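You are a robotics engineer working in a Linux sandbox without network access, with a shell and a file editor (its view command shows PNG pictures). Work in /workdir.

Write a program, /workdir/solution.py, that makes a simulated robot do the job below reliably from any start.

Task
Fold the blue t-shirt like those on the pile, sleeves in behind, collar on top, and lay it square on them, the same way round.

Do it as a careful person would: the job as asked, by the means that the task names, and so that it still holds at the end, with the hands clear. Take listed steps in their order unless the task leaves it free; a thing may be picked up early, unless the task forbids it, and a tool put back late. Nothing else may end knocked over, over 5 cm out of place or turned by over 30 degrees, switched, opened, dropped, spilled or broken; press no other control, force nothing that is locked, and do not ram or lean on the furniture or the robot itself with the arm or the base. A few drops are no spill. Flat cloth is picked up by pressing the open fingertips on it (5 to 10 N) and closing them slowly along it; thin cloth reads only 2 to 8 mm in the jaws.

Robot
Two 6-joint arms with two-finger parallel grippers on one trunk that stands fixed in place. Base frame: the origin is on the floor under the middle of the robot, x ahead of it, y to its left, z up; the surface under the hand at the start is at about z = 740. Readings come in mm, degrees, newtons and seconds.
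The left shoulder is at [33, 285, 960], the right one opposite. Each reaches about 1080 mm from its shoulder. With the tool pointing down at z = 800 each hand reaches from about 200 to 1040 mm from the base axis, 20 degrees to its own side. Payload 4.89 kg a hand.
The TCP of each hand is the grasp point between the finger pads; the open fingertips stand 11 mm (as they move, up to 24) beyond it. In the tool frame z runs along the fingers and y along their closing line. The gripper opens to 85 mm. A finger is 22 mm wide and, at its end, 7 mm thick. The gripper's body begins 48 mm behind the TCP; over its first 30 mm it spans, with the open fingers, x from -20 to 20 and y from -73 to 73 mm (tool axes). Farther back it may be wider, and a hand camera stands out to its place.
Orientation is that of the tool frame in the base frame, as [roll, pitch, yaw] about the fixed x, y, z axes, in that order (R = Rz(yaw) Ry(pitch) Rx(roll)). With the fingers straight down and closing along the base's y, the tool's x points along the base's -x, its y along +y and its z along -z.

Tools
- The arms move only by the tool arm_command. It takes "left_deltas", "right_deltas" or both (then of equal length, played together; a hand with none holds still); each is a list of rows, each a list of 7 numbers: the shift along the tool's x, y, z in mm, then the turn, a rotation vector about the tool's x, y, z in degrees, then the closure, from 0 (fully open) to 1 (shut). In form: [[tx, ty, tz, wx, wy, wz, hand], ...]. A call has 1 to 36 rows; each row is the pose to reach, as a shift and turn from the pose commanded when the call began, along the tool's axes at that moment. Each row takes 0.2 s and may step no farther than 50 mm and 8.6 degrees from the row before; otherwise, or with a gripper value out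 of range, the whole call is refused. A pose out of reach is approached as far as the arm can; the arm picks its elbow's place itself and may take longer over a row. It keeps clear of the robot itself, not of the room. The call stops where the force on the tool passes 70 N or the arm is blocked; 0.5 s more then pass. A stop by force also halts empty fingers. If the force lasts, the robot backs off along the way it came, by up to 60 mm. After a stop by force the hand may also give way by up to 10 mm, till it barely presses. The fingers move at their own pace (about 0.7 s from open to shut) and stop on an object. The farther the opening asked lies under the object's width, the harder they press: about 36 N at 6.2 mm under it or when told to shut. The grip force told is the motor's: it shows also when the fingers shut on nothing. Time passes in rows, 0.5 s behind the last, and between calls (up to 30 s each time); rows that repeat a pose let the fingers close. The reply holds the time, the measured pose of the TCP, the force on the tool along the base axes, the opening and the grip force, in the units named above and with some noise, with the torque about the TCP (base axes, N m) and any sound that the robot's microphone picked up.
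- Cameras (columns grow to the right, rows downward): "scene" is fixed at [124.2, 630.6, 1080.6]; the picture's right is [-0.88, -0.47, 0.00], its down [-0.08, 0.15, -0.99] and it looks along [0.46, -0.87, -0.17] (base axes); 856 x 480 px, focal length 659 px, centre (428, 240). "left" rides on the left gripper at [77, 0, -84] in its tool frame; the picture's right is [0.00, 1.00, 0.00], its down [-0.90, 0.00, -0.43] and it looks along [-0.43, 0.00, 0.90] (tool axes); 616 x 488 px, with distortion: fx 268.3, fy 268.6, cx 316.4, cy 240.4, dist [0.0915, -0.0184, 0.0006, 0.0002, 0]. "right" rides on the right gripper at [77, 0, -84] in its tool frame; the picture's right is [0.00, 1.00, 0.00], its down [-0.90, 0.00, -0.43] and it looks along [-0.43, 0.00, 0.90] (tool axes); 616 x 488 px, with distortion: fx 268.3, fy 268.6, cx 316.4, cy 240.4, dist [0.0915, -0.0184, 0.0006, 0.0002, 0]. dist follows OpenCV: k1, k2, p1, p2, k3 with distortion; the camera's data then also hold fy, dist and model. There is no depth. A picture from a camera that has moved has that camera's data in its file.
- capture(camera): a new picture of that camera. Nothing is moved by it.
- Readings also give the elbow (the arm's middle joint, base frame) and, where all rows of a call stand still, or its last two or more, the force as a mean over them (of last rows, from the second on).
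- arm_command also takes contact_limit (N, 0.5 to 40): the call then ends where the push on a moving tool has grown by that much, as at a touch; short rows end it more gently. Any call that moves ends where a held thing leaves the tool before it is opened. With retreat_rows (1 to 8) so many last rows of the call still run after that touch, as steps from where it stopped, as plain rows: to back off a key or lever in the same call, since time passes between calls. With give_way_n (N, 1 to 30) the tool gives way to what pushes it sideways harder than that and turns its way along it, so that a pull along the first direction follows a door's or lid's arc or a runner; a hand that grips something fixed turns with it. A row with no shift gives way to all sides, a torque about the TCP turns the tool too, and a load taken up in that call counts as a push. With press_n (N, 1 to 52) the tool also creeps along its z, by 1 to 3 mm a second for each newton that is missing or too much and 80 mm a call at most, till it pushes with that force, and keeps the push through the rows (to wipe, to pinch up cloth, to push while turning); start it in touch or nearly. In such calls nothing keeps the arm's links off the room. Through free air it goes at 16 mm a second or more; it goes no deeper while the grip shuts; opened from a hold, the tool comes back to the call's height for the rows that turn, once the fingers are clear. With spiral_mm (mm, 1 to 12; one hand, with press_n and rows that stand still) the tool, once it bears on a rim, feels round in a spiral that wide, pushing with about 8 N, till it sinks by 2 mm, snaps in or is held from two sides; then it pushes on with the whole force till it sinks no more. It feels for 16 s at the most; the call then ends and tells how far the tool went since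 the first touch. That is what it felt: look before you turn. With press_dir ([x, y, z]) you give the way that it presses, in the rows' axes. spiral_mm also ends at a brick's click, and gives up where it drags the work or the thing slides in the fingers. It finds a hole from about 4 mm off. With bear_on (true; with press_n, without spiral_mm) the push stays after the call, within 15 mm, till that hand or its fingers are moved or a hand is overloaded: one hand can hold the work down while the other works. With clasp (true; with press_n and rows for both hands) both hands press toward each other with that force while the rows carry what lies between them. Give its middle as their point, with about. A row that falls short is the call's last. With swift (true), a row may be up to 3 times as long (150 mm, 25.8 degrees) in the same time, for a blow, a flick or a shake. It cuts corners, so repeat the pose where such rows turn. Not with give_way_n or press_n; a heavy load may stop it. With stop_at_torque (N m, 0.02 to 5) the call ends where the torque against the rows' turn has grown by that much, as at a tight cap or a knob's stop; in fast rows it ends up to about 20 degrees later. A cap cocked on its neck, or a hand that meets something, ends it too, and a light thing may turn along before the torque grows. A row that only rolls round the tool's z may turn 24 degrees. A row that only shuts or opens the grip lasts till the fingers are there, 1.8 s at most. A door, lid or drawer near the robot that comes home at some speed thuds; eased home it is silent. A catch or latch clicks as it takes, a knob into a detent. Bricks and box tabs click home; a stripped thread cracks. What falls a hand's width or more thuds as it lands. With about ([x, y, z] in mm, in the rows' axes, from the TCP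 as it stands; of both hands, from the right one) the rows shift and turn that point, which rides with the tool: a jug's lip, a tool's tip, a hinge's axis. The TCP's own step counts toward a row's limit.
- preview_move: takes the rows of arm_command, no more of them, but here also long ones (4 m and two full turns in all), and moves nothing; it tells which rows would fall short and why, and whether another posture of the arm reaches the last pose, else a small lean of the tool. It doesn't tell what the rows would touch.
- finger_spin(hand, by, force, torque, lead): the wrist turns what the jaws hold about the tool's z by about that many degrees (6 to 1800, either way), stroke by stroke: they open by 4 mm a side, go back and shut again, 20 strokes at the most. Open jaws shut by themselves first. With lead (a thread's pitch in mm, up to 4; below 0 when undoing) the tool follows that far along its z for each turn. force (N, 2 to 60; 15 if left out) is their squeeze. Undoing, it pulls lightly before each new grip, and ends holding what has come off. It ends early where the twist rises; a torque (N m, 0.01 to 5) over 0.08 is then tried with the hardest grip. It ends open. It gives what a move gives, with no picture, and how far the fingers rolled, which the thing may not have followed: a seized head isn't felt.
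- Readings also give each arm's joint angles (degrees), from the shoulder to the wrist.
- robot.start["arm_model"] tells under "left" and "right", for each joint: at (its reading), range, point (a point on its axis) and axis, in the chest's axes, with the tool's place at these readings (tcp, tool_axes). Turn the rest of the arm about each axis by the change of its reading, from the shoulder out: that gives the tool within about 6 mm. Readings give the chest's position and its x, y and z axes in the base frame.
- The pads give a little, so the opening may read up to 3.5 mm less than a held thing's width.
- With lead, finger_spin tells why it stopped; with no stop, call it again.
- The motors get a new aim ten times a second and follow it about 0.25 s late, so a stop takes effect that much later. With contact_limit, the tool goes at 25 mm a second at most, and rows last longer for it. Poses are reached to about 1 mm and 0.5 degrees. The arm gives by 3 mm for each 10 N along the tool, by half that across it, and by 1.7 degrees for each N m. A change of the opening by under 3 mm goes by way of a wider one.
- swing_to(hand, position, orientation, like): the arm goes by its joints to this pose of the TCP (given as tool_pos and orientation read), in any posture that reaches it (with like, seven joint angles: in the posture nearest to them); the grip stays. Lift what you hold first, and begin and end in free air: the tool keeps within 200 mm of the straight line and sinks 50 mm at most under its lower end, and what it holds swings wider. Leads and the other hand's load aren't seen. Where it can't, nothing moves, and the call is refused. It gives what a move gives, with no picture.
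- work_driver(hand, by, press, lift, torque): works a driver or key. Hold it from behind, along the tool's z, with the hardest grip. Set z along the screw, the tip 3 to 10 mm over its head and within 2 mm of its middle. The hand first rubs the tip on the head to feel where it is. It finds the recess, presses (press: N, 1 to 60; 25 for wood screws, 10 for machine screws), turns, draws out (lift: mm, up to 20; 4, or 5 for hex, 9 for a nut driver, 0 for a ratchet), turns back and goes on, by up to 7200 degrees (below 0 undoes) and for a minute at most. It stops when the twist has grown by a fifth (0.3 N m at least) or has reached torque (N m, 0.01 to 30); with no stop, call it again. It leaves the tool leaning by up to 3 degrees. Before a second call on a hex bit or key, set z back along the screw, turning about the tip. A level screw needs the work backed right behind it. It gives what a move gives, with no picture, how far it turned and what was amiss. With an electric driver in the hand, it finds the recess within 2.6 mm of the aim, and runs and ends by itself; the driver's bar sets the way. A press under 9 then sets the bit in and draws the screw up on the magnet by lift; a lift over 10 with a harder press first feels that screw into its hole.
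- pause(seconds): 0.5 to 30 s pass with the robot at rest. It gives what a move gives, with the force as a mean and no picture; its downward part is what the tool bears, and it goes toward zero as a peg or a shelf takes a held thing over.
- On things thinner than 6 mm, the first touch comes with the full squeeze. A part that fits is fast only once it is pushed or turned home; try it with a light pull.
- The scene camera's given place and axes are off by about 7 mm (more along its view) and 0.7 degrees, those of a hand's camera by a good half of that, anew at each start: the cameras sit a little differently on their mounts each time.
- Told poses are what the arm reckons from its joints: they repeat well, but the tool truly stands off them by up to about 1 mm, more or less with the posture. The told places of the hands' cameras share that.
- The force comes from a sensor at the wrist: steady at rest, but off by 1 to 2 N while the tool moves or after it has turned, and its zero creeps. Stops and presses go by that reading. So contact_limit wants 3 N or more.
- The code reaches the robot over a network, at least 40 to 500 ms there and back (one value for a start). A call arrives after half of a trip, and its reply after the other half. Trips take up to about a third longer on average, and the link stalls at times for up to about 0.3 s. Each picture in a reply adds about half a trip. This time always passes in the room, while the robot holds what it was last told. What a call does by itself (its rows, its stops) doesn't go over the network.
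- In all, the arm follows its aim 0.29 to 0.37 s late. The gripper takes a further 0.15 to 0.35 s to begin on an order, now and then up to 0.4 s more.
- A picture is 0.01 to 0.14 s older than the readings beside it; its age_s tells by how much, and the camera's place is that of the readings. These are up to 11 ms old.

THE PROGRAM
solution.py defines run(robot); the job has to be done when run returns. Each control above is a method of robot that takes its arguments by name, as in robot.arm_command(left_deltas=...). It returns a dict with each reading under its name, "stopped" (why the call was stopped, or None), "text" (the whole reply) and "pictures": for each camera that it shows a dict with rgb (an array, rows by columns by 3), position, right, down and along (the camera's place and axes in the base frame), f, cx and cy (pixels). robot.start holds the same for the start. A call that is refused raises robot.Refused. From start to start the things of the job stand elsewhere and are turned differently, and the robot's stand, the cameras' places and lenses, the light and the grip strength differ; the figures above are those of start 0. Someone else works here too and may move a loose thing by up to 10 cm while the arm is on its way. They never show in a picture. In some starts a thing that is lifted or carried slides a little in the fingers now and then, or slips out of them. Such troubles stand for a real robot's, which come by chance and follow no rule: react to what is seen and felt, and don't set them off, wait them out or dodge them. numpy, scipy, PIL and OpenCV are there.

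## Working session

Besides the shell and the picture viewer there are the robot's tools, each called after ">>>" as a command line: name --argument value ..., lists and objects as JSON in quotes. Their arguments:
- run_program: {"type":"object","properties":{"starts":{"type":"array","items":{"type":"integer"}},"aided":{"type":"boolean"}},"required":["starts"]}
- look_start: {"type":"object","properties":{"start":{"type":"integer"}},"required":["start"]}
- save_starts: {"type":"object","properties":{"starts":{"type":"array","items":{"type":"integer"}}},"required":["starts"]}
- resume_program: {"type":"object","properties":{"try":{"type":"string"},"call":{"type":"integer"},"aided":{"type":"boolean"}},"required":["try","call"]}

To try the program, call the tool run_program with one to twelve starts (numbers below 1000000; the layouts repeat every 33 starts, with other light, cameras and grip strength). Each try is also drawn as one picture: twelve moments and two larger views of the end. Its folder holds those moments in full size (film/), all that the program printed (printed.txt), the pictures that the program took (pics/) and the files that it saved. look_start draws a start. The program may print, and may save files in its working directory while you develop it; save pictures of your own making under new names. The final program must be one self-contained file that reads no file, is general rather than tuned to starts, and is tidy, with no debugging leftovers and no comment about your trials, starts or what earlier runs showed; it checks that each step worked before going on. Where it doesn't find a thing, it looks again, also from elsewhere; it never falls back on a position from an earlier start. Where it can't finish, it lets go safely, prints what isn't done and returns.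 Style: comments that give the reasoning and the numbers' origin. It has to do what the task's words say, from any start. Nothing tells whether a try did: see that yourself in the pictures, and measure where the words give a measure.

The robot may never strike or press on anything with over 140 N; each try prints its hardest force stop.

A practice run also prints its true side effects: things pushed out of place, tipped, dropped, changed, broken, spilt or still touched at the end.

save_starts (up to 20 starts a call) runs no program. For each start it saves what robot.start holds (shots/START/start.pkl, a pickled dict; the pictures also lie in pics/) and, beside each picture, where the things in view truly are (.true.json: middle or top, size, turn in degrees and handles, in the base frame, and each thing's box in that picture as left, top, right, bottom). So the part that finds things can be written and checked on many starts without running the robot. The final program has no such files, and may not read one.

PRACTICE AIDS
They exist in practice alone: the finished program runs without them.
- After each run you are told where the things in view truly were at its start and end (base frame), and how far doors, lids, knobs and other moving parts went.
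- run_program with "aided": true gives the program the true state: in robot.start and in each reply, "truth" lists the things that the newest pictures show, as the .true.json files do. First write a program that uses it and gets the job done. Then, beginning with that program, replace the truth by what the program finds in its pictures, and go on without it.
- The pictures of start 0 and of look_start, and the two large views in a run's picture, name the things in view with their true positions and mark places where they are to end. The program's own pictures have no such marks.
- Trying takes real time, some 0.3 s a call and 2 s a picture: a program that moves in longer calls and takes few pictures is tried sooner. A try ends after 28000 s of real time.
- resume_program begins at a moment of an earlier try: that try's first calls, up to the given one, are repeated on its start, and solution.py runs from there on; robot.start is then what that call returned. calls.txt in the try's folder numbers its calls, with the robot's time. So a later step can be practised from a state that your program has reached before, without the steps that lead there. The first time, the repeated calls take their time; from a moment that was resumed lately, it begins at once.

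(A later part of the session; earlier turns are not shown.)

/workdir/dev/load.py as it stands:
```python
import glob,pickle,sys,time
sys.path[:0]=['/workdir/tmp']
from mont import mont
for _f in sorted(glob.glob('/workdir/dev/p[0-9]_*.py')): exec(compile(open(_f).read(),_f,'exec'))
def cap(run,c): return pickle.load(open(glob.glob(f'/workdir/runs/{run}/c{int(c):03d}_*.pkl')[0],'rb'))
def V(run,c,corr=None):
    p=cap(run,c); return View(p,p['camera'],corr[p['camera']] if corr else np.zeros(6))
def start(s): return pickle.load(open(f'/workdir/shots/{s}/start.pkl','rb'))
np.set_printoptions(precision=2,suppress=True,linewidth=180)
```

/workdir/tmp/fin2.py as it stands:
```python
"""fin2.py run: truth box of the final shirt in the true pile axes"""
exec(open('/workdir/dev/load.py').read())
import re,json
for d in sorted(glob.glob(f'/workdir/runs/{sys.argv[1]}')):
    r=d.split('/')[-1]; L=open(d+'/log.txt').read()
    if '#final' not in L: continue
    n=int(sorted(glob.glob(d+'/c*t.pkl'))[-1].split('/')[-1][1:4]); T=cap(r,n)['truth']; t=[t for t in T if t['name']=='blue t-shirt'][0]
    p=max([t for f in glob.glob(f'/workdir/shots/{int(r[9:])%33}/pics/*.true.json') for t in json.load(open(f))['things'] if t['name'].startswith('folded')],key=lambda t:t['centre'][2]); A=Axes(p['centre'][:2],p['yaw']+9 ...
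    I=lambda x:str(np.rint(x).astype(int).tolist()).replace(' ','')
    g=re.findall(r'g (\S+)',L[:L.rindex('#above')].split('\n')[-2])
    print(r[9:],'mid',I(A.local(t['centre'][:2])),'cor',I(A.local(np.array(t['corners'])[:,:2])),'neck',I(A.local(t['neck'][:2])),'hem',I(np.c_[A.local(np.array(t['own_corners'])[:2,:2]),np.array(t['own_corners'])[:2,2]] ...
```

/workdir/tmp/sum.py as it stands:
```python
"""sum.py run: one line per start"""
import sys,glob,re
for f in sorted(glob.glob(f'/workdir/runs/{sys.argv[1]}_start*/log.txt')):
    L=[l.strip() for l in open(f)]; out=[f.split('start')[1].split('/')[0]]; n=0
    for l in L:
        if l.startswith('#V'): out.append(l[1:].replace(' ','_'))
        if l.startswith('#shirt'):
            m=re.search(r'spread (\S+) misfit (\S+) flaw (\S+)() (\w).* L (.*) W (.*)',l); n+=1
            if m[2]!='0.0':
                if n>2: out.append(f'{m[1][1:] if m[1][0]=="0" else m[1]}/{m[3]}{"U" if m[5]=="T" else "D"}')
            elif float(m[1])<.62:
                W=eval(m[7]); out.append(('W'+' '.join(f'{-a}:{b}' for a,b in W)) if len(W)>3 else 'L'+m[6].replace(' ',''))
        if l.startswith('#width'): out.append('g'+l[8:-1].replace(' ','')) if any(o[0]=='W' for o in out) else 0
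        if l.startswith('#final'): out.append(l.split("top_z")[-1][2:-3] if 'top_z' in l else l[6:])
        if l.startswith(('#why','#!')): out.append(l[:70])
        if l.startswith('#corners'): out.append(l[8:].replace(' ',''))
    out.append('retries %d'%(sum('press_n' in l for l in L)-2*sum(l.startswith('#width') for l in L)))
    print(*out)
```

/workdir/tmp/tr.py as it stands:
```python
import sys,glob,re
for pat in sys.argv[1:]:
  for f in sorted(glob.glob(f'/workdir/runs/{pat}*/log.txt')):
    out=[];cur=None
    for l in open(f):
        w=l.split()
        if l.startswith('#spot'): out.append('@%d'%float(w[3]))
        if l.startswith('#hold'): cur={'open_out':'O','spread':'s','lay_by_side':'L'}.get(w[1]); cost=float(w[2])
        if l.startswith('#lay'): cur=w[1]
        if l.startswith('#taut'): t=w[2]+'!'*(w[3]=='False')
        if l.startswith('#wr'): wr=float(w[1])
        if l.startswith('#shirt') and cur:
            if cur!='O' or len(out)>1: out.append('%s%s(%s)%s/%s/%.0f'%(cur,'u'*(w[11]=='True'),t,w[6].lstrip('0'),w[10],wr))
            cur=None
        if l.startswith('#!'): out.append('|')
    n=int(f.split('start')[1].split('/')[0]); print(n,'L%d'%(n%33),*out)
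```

```bash
cd /workdir/tmp; python3 tr.py 038; python3 sum.py 038 2>&1 | sed 's/[.0-9]*\/[0-9]*[DU] //g' | cut -c1-330; python3 fin2.py '038*'; python3 stk.py 038
```

```text
563 L2 @320 B(328).993/16/12 |
568 L7 @230 B(337).971/21/12 A(343!).974/33/14 s(342!)1.008/11/10 |
571 L10 @250 B(344!).985/12/12 s(342!)1.002/12/12 A(344!).990/17/11 | O(445).400/173/53 O(434).758/91/33 B(195).570/178/41 |
572 L11 @290 B(342).960/23/13 s(345!).980/16/11 A(343!).962/41/15 s(344!).987/13/13 |
573 L12 @100 B(343!).992/15/9 |
576 L15 @260 B(343!).953/23/17 s(343!).952/25/14 s(338).954/24/17 Au(344!).941/38/39 B(344!).880/65/26 s(343!).879/77/24 s(344!).920/51/12 |
577 L16 @100 B(343!)1.012/15/8 |
579 L18 @280 B(343!).994/16/8 |
580 L19 @100 B(325).948/24/15 s(342!)1.008/11/9 |
582 L21 @270 B(284).890/37/22 A(343!).995/13/10 |
583 L22 @230 B(337).912/34/19 s(342).945/22/21 s(339).980/19/22 A(341!).980/27/16 s(342!).987/17/11 |
592 L31 @280 B(343!).878/42/15 s(343!).973/14/11 B(342!)1.029/12/8 | O(447!).449/198/32 |
563 W95:89 93:85 86:73 79:84 79:84 g0.0,0.0 W96:88 92:86 86:78 80:85 80:84 g2.0,3.2 L[221,216,213] g7.6,7.2 #! faults []  845 [[38,-47],[-46,-58],[23,-59],[-40,-33]][-6,-113] retries 0
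568 W90:91 89:91 86:91 80:90 75:86 g0.0,0.0 W87:94 87:90 85:87 83:86 72:87 g2.9,4.7 L[217,218,217] g8.1,7.5 #! faults []  838 [[34,-59],[-40,-71],[58,-25],[-23,-16]][3,-103] retries 0
571 W91:86 89:87 84:77 83:68 78:61 #! a side did not fold in straight g2.8,2.4 g2.0,2.4 g2.4,4.3 #why 9 down pinch [('left', 'reach', 1)] gap 255 [[1040, 2, 747, -33,  #! the cloth is out of reach retries 0
572 W83:94 85:96 85:96 91:92 91:84 g0.0,0.0 W87:99 87:100 85:98 92:93 94:85 g2.6,2.6 L[223,221,217] g8.3,7.0 #! faults []  841 [[71,-61],[-32,-55],[45,-34],[-49,-31]][4,-114] retries -4
573 W97:84 98:84 97:83 91:82 77:82 g0.0,0.0 W100:82 98:83 95:85 91:86 77:84 g2.9,3.5 L[222,219,216] g7.9,7.3 #! faults []  841 [[30,-60],[-30,-51],[15,-28],[-44,-10]][10,-103] retries 0
576 #! the shirt will not lie flat within reach retries 0
577 W99:95 96:96 95:96 85:95 65:93 g0.0,0.0 W100:93 95:95 94:99 84:100 71:93 g2.9,7.9 L[230,232,223] g7.9,6.8 #! faults []  840 [[37,-58],[-62,-48],[28,-39],[-41,-8]][8,-112] retries 0
579 W93:94 93:95 89:95 82:91 70:78 g0.0,0.0 W94:93 92:94 89:95 86:95 72:82 g2.3,3.4 L[221,221,220] g7.6,8.7 #! faults []  838 [[72,-58],[-36,-65],[32,-29],[-34,-30]][-5,-105] retries 0
580 W90:86 88:90 88:93 89:92 81:90 g0.0,0.0 W93:83 89:89 85:94 86:95 83:91 g2.8,2.8 L[215,216,214] g8.0,8.0 #! faults []  844 [[50,-72],[-34,-58],[13,-10],[-42,-37]][0,-112] retries 0
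582 W92:97 91:95 88:87 83:87 70:86 g0.0,0.0 W94:96 91:95 87:90 83:89 75:88 g3.5,4.3 L[208,212,211] g7.6,7.6 #! faults []  836 [[23,-76],[-68,-82],[7,-63],[-30,-50]][-14,-107] retries 0
583 W93:94 94:96 88:97 84:94 80:92 g0.0,0.0 W88:99 92:97 92:92 89:90 77:92 g3.1,3.1 L[221,228,226] g7.3,8.1 #! faults []  841 [[79,-62],[-73,-78],[20,-28],[-26,-16]][-3,-116] retries 1
592 W91:71 88:78 90:83 87:89 79:91 #! a side did not fold in straight g2.0,2.9 g3.5,52.4 #! a hand holds no cloth retries 0
563 mid [-3,15] cor [[-77,98],[-110,-94],[91,-96],[74,102]] neck [-8,-111] hem [[36,-44,806],[-48,-55,812]] 845 7.2 6.8 [-3,-1] ang -2.8 [196,230] h 88 1313 [10,12]
568 mid [-2,17] cor [[82,110],[-89,108],[-88,-100],[84,-84]] neck [2,-101] hem [[32,-57,812],[-41,-70,814]] 838 7.5 7.3 [-2,3] ang 1.6 [193,225] h 82 1505 [-1,34]
572 mid [0,14] cor [[91,103],[-82,105],[-89,-107],[91,-100]] neck [2,-112] hem [[69,-59,809],[-34,-53,810]] 841 7.7 7.0 [0,1] ang 0.8 [194,226] h 88 1949 [-4,26]
573 mid [0,19] cor [[83,110],[-85,106],[-82,-105],[96,-86]] neck [9,-102] hem [[29,-59,807],[-31,-50,816]] 841 7.7 7.3 [3,6] ang 3.2 [193,227] h 88 1955 [4,32]
577 mid [-3,21] cor [[-84,113],[-89,-95],[91,-91],[87,107]] neck [6,-109] hem [[35,-55,804],[-64,-45,811]] 840 7.6 6.5 [-3,8] ang -0.4 [187,231] h 94 1928 [6,24]
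579 mid [-2,15] cor [[85,101],[-91,107],[-100,-90],[90,-93]] neck [-6,-102] hem [[71,-55,815],[-36,-62,811]] 838 6.8 8.4 [0,6] ang -0.1 [193,216] h 94 1760 [-2,25]
580 mid [2,13] cor [[-88,102],[-82,-104],[99,-95],[75,108]] neck [1,-110] hem [[50,-70,806],[-34,-57,815]] 844 7.5 7.5 [3,2] ang 1.6 [185,226] h 91 1911 [2,27]
582 mid [-7,6] cor [[-82,107],[-113,-91],[97,-96],[86,98]] neck [-12,-106] hem [[24,-74,812],[-67,-81,812]] 836 6.8 6.8 [-8,0] ang -0.8 [207,219] h 88 1824 [-4,27]
583 mid [1,7] cor [[-87,107],[-95,-105],[74,-110],[98,95]] neck [-4,-115] hem [[78,-60,804],[-74,-78,806]] 841 6.5 6.8 [2,3] ang -3.2 [201,219] h 91 1955 [0,27]
563  pk [[12,41],[-33,7]] t47 | hang [[18,18,154],[-44,14,168],[-13,-12,205]] | end [[44,66],[-39,56]] t43 g 7.2 6.8
568  pk [[17,36],[-20,22]] t40 | hang [[25,1,150],[-31,0,171],[2,-17,195]] | end [[31,44],[-43,31]] t36 g 7.5 7.3
572  pk [[52,18],[-18,23]] t45 | hang [[69,12,170],[-38,27,168],[1,-9,202]] | end [[67,53],[-36,59]] t39 g 7.7 7.0
573  pk [[-1,31],[-18,20]] t43 | hang [[39,19,156],[-10,18,163],[24,4,196]] | end [[21,43],[-39,53]] t39 g 7.7 7.3
577  pk [[29,33],[-49,21]] t46 | hang [[37,32,163],[-46,9,168],[14,-17,206]] | end [[29,54],[-69,65]] t38 g 7.6 6.5
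579  pk [[37,27],[-11,20]] t55 | hang [[87,22,168],[-5,16,156],[12,-10,196]] | end [[78,45],[-30,41]] t36 g 6.8 8.4
580  pk [[19,20],[-25,22]] t40 | hang [[47,19,167],[-22,9,153],[3,-13,200]] | end [[49,39],[-34,54]] t42 g 7.5 7.5
582  pk [[6,8],[-33,16]] t39 | hang [[15,9,176],[-60,9,167],[-22,-12,195]] | end [[37,31],[-54,26]] t34 g 6.8 6.8
583  pk [[46,8],[-39,24]] t50 | hang [[82,12,177],[-54,-24,174],[1,-40,198]] | end [[83,53],[-70,38]] t39 g 6.5 6.8
```

```bash
cd /workdir/tmp; rm -f a.png b.png; python3 seq.py b.png 300 6 -1,f,s $(for n in 563 568 572 573 577 579 580 582 583; do echo 038_start$n; done); python3 seq.py a.png 240 8 2,3,4,5,6,7,8,9 038_start571 038_start576 038_start592 038_start563;  for n in 571 592; do grep '^#' ../runs/038_start$n/log.txt | grep -v '#wr' | cut -c1-220 | tail -n +12; done
```

```text
#shirt 58 [764, -266] 245.4 spread 0.985 misfit 3.7 flaw 12 False L [429, 429, 430] W [[-171, 175], [-242, 246], [-202, 167], [-160, 158], [-157, 156]]
#hold spread 4.7 ways r0,l0 [('down', [[796, 176, 740, 20, 0, 0], [599, -58, 740, 65, 0, 0]]), ('laid', [[801, 181, 748, 19, 0, 0], [588, -63, 748, 64, 0, 0]])]
#width [2.4, 2.8]
#taut 289 342 False
#shirt 75 [748, -256] 244.3 spread 1.002 misfit 3.9 flaw 12 False L [435, 435, 433] W [[-191, 176], [-244, 248], [-163, 164], [-158, 156], [-154, 156]]
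#hold lay_by_side 55.8 ways r0,l0 [('down', [[799, 188, 740, 19, 0, 0], [580, -53, 740, 64, 0, 0]]), ('laid', [[784, 163, 748, 24, 0, 0], [591, -97, 748, 69, 0, 0]])]
#width [2.4, 2.8]
#taut 282 344 False
#lay A
#shirt 92 [770, -269] 250.9 spread 0.990 misfit 3.8 flaw 17 False L [434, 432, 431] W [[-191, 171], [-243, 245], [-173, 197], [-159, 156], [-155, 158]]
#hold fold_side 0.8 ways r0,l0 [('down', [[771, 156, 740, -109, 0, 0], [581, -90, 740, 71, 0, 0]]), ('laid', [[857, 129, 752, -78, 0, 0], [825, -169, 752, 102, 0, 0]])]
#width [2.8, 3.6]
#shirt 110 [768, -268] 251.2 spread 0.718 misfit 0.0 flaw 92 False L [434, 430, 429] W [[-84, 175], [-86, 247], [-84, 196], [-81, 155], [-74, 159]]
#hold attempt 0.5 ways r-76,l82 [('down', [[851, 116, 747, 8, 0, 0], [734, -182, 747, -14, 0, 0]]), ('laid', [[816, 159, 744, 8, 0, 0], [697, -138, 744, -14, 0, 0]])]
#width [0.0, 0.0]
#shirt 121 [730, -227] 249.8 spread 0.733 misfit 0.0 flaw 91 False L [434, 429, 429] W [[-92, 176], [-89, 244], [-84, 159], [-83, 160], [-78, 164]]
#hold fold_side 31.8 ways r-12,l36 [('down', [[1012, 111, 747, 106, 11, -38], [994, -206, 744, 58, 11, 17]]), ('laid', [[915, 136, 754, 75, 12, -3], [750, -106, 752, 27, 0, 0]])]
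#width [2.0, 2.4]
#shirt 133 [730, -227] 250.1 spread 0.447 misfit 0.0 flaw 98 False L [435, 432, 425] W [[-91, 86], [-89, 87], [-84, 77], [-83, 68], [-78, 61]]
#! a side did not fold in straight
#shirt 139 [954, -53] 352.7 spread 0.451 misfit 34.6 flaw 222 False L [256, 242, 230] W [[132, 207], [-197, 226], [-186, 209]]
#hold open_out 48.6 ways r0,l0 [('down', [[817, 196, 740, -176, 0, 0], [778, -234, 740, -9, 0, 0]]), ('laid', [[693, -353, 755, -50, 14, -35], [1074, -133, 754, 116, 32, 16]])]
#width [2.8, 2.4]
#taut 390 445 True
#shirt 156 [1003, -398] 309.7 spread 0.400 misfit 35.6 flaw 173 False L [382, 340, 301] W [[196, 223], [196, 223], [-164, 206], [-160, 84], [-135, -32]]
#hold open_out 52.4 ways l0,r-60 [('down', [[677, -247, 743, -76, 4, -16], [1074, -168, 747, 39, 31, 25]]), ('laid', [[1029, 120, 753, -180, 24, -12], [1029, -309, 752, -65, 22, 10]])]
#width [2.0, 2.4]
#taut 375 434 True
#shirt 174 [998, -306] 283.0 spread 0.758 misfit 19.5 flaw 91 False L [425, 421, 420] W [[-132, 81], [-206, 92], [-173, 102], [-151, 124], [-158, 159]]
#hold lay_by_side 55.7 ways r-48,l12 [('down', [[1055, 125, 746, -20, 30, -11], [1044, -74, 748, -125, 25, 36]]), ('laid', [[1031, 68, 754, -16, 35, -10], [1013, -255, 751, -121, 16, 4]])]
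#width [2.4, 4.3]
#taut 172 195 True
#lay B
#shirt 188 [991, -274] 293.2 spread 0.570 misfit 27.6 flaw 178 False L [314, 298, 281] W [[-178, 83], [-203, 121], [-211, 152], [-144, 56]]
#hold open_out 1059.9 ways l12,r0 [('down', [[1040, 2, 747, -33, 34, -22], [781, -270, 740, -41, 0, 0]]), ('laid', [[1029, 99, 754, 12, 28, -19], [1029, -288, 752, 3, 24, 1]])]
#why 9 down pinch [('left', 'reach', 1)] gap 255 [[1040, 2, 747, -33, 34, -22], [781, -270, 740, -41, 0, 0]]
#! the cloth is out of reach
#shirt 46 [926, -349] 283.0 spread 0.878 misfit 13.7 flaw 42 False L [413, 421, 423] W [[-79, 163], [-204, 227], [-159, 166], [-161, 160], [-159, 156]]
#hold spread 3.1 ways r0,l0 [('down', [[692, 18, 740, 58, 0, 0], [663, -250, 740, -77, 0, 0]]), ('laid', [[684, 34, 748, 59, 0, 0], [657, -289, 748, -76, 0, 0]])]
#width [2.9, 2.9]
#taut 253 343 False
#shirt 60 [889, -351] 280.7 spread 0.973 misfit 4.4 flaw 14 False L [431, 428, 426] W [[-174, 170], [-232, 248], [-162, 207], [-157, 157], [-155, 157]]
#hold lay_by_side 62.2 ways r-72,l0 [('down', [[952, 86, 743, -34, 10, -7], [1093, -208, 747, -151, 35, 19]]), ('laid', [[942, 97, 751, -37, 17, 2], [1087, -192, 755, -154, 38, 5]])]
#width [2.9, 2.9]
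#taut 275 342 False
#lay B
#shirt 76 [899, -340] 282.5 spread 1.029 misfit 5.5 flaw 12 False L [437, 437, 436] W [[-193, 183], [-246, 247], [-165, 163], [-161, 160], [-161, 162]]
#hold fold_side 1.0 ways r0,l0 [('down', [[665, 28, 740, -77, 0, 0], [637, -289, 740, 103, 0, 0]]), ('laid', [[767, 45, 752, -45, 0, 0], [904, -224, 752, 135, 0, 0]])]
#width [3.3, 3.3]
#shirt 94 [900, -341] 283.0 spread 0.752 misfit 0.0 flaw 91 False L [435, 435, 436] W [[-90, 180], [-88, 243], [-90, 162], [-87, 159], [-77, 161]]
#hold attempt 0.6 ways r-71,l88 [('down', [[768, 29, 747, 2, 0, 0], [826, -286, 747, -19, 0, 0]]), ('laid', [[673, 9, 744, 2, 0, 0], [728, -307, 744, -20, 0, 0]])]
#width [0.0, 0.0]
#shirt 105 [802, -362] 282.0 spread 0.764 misfit 0.0 flaw 90 False L [435, 434, 435] W [[-92, 185], [-89, 247], [-89, 163], [-87, 161], [-80, 160]]
#hold fold_side 16.9 ways r-36,l0 [('down', [[857, 75, 740, -78, 0, 0], [1017, -215, 745, -114, 11, 26]]), ('laid', [[763, 44, 752, -111, 0, 0], [749, -254, 752, -147, 0, 0]])]
#width [3.5, 2.4]
#shirt 117 [799, -362] 281.3 spread 0.492 misfit 0.0 flaw 103 False L [435, 435, 437] W [[-91, 71], [-88, 78], [-90, 83], [-87, 89], [-79, 91]]
#! a side did not fold in straight
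#shirt 123 [893, -100] 19.2 spread 0.500 misfit 33.2 flaw 222 False L [242, 237, 229] W [[-18, 210], [-224, 217], [-205, 218]]
#hold open_out 21.0 ways l0,r0 [('down', [[779, 74, 740, -10, 0, 0], [750, -366, 740, 4, 0, 0]]), ('laid', [[1062, 85, 755, -26, 38, -5], [912, -328, 755, -12, 4, -38]])]
#width [2.0, 2.9]
#taut 398 447 False
#shirt 137 [808, 44] 127.0 spread 0.449 misfit 32.8 flaw 198 False L [265, 301, 341] W [[-152, -5], [-225, 29], [-176, 70], [-34, 136], [91, 154]]
#hold open_out 43.3 ways l0,r-12 [('down', [[1054, 83, 747, -9, 40, -6], [883, -329, 744, -40, 15, -13]]), ('laid', [[1062, 85, 755, -6, 34, -16], [912, -328, 754, -38, 4, -34]])]
#width [3.5, 52.4]
#! a hand holds no cloth
```

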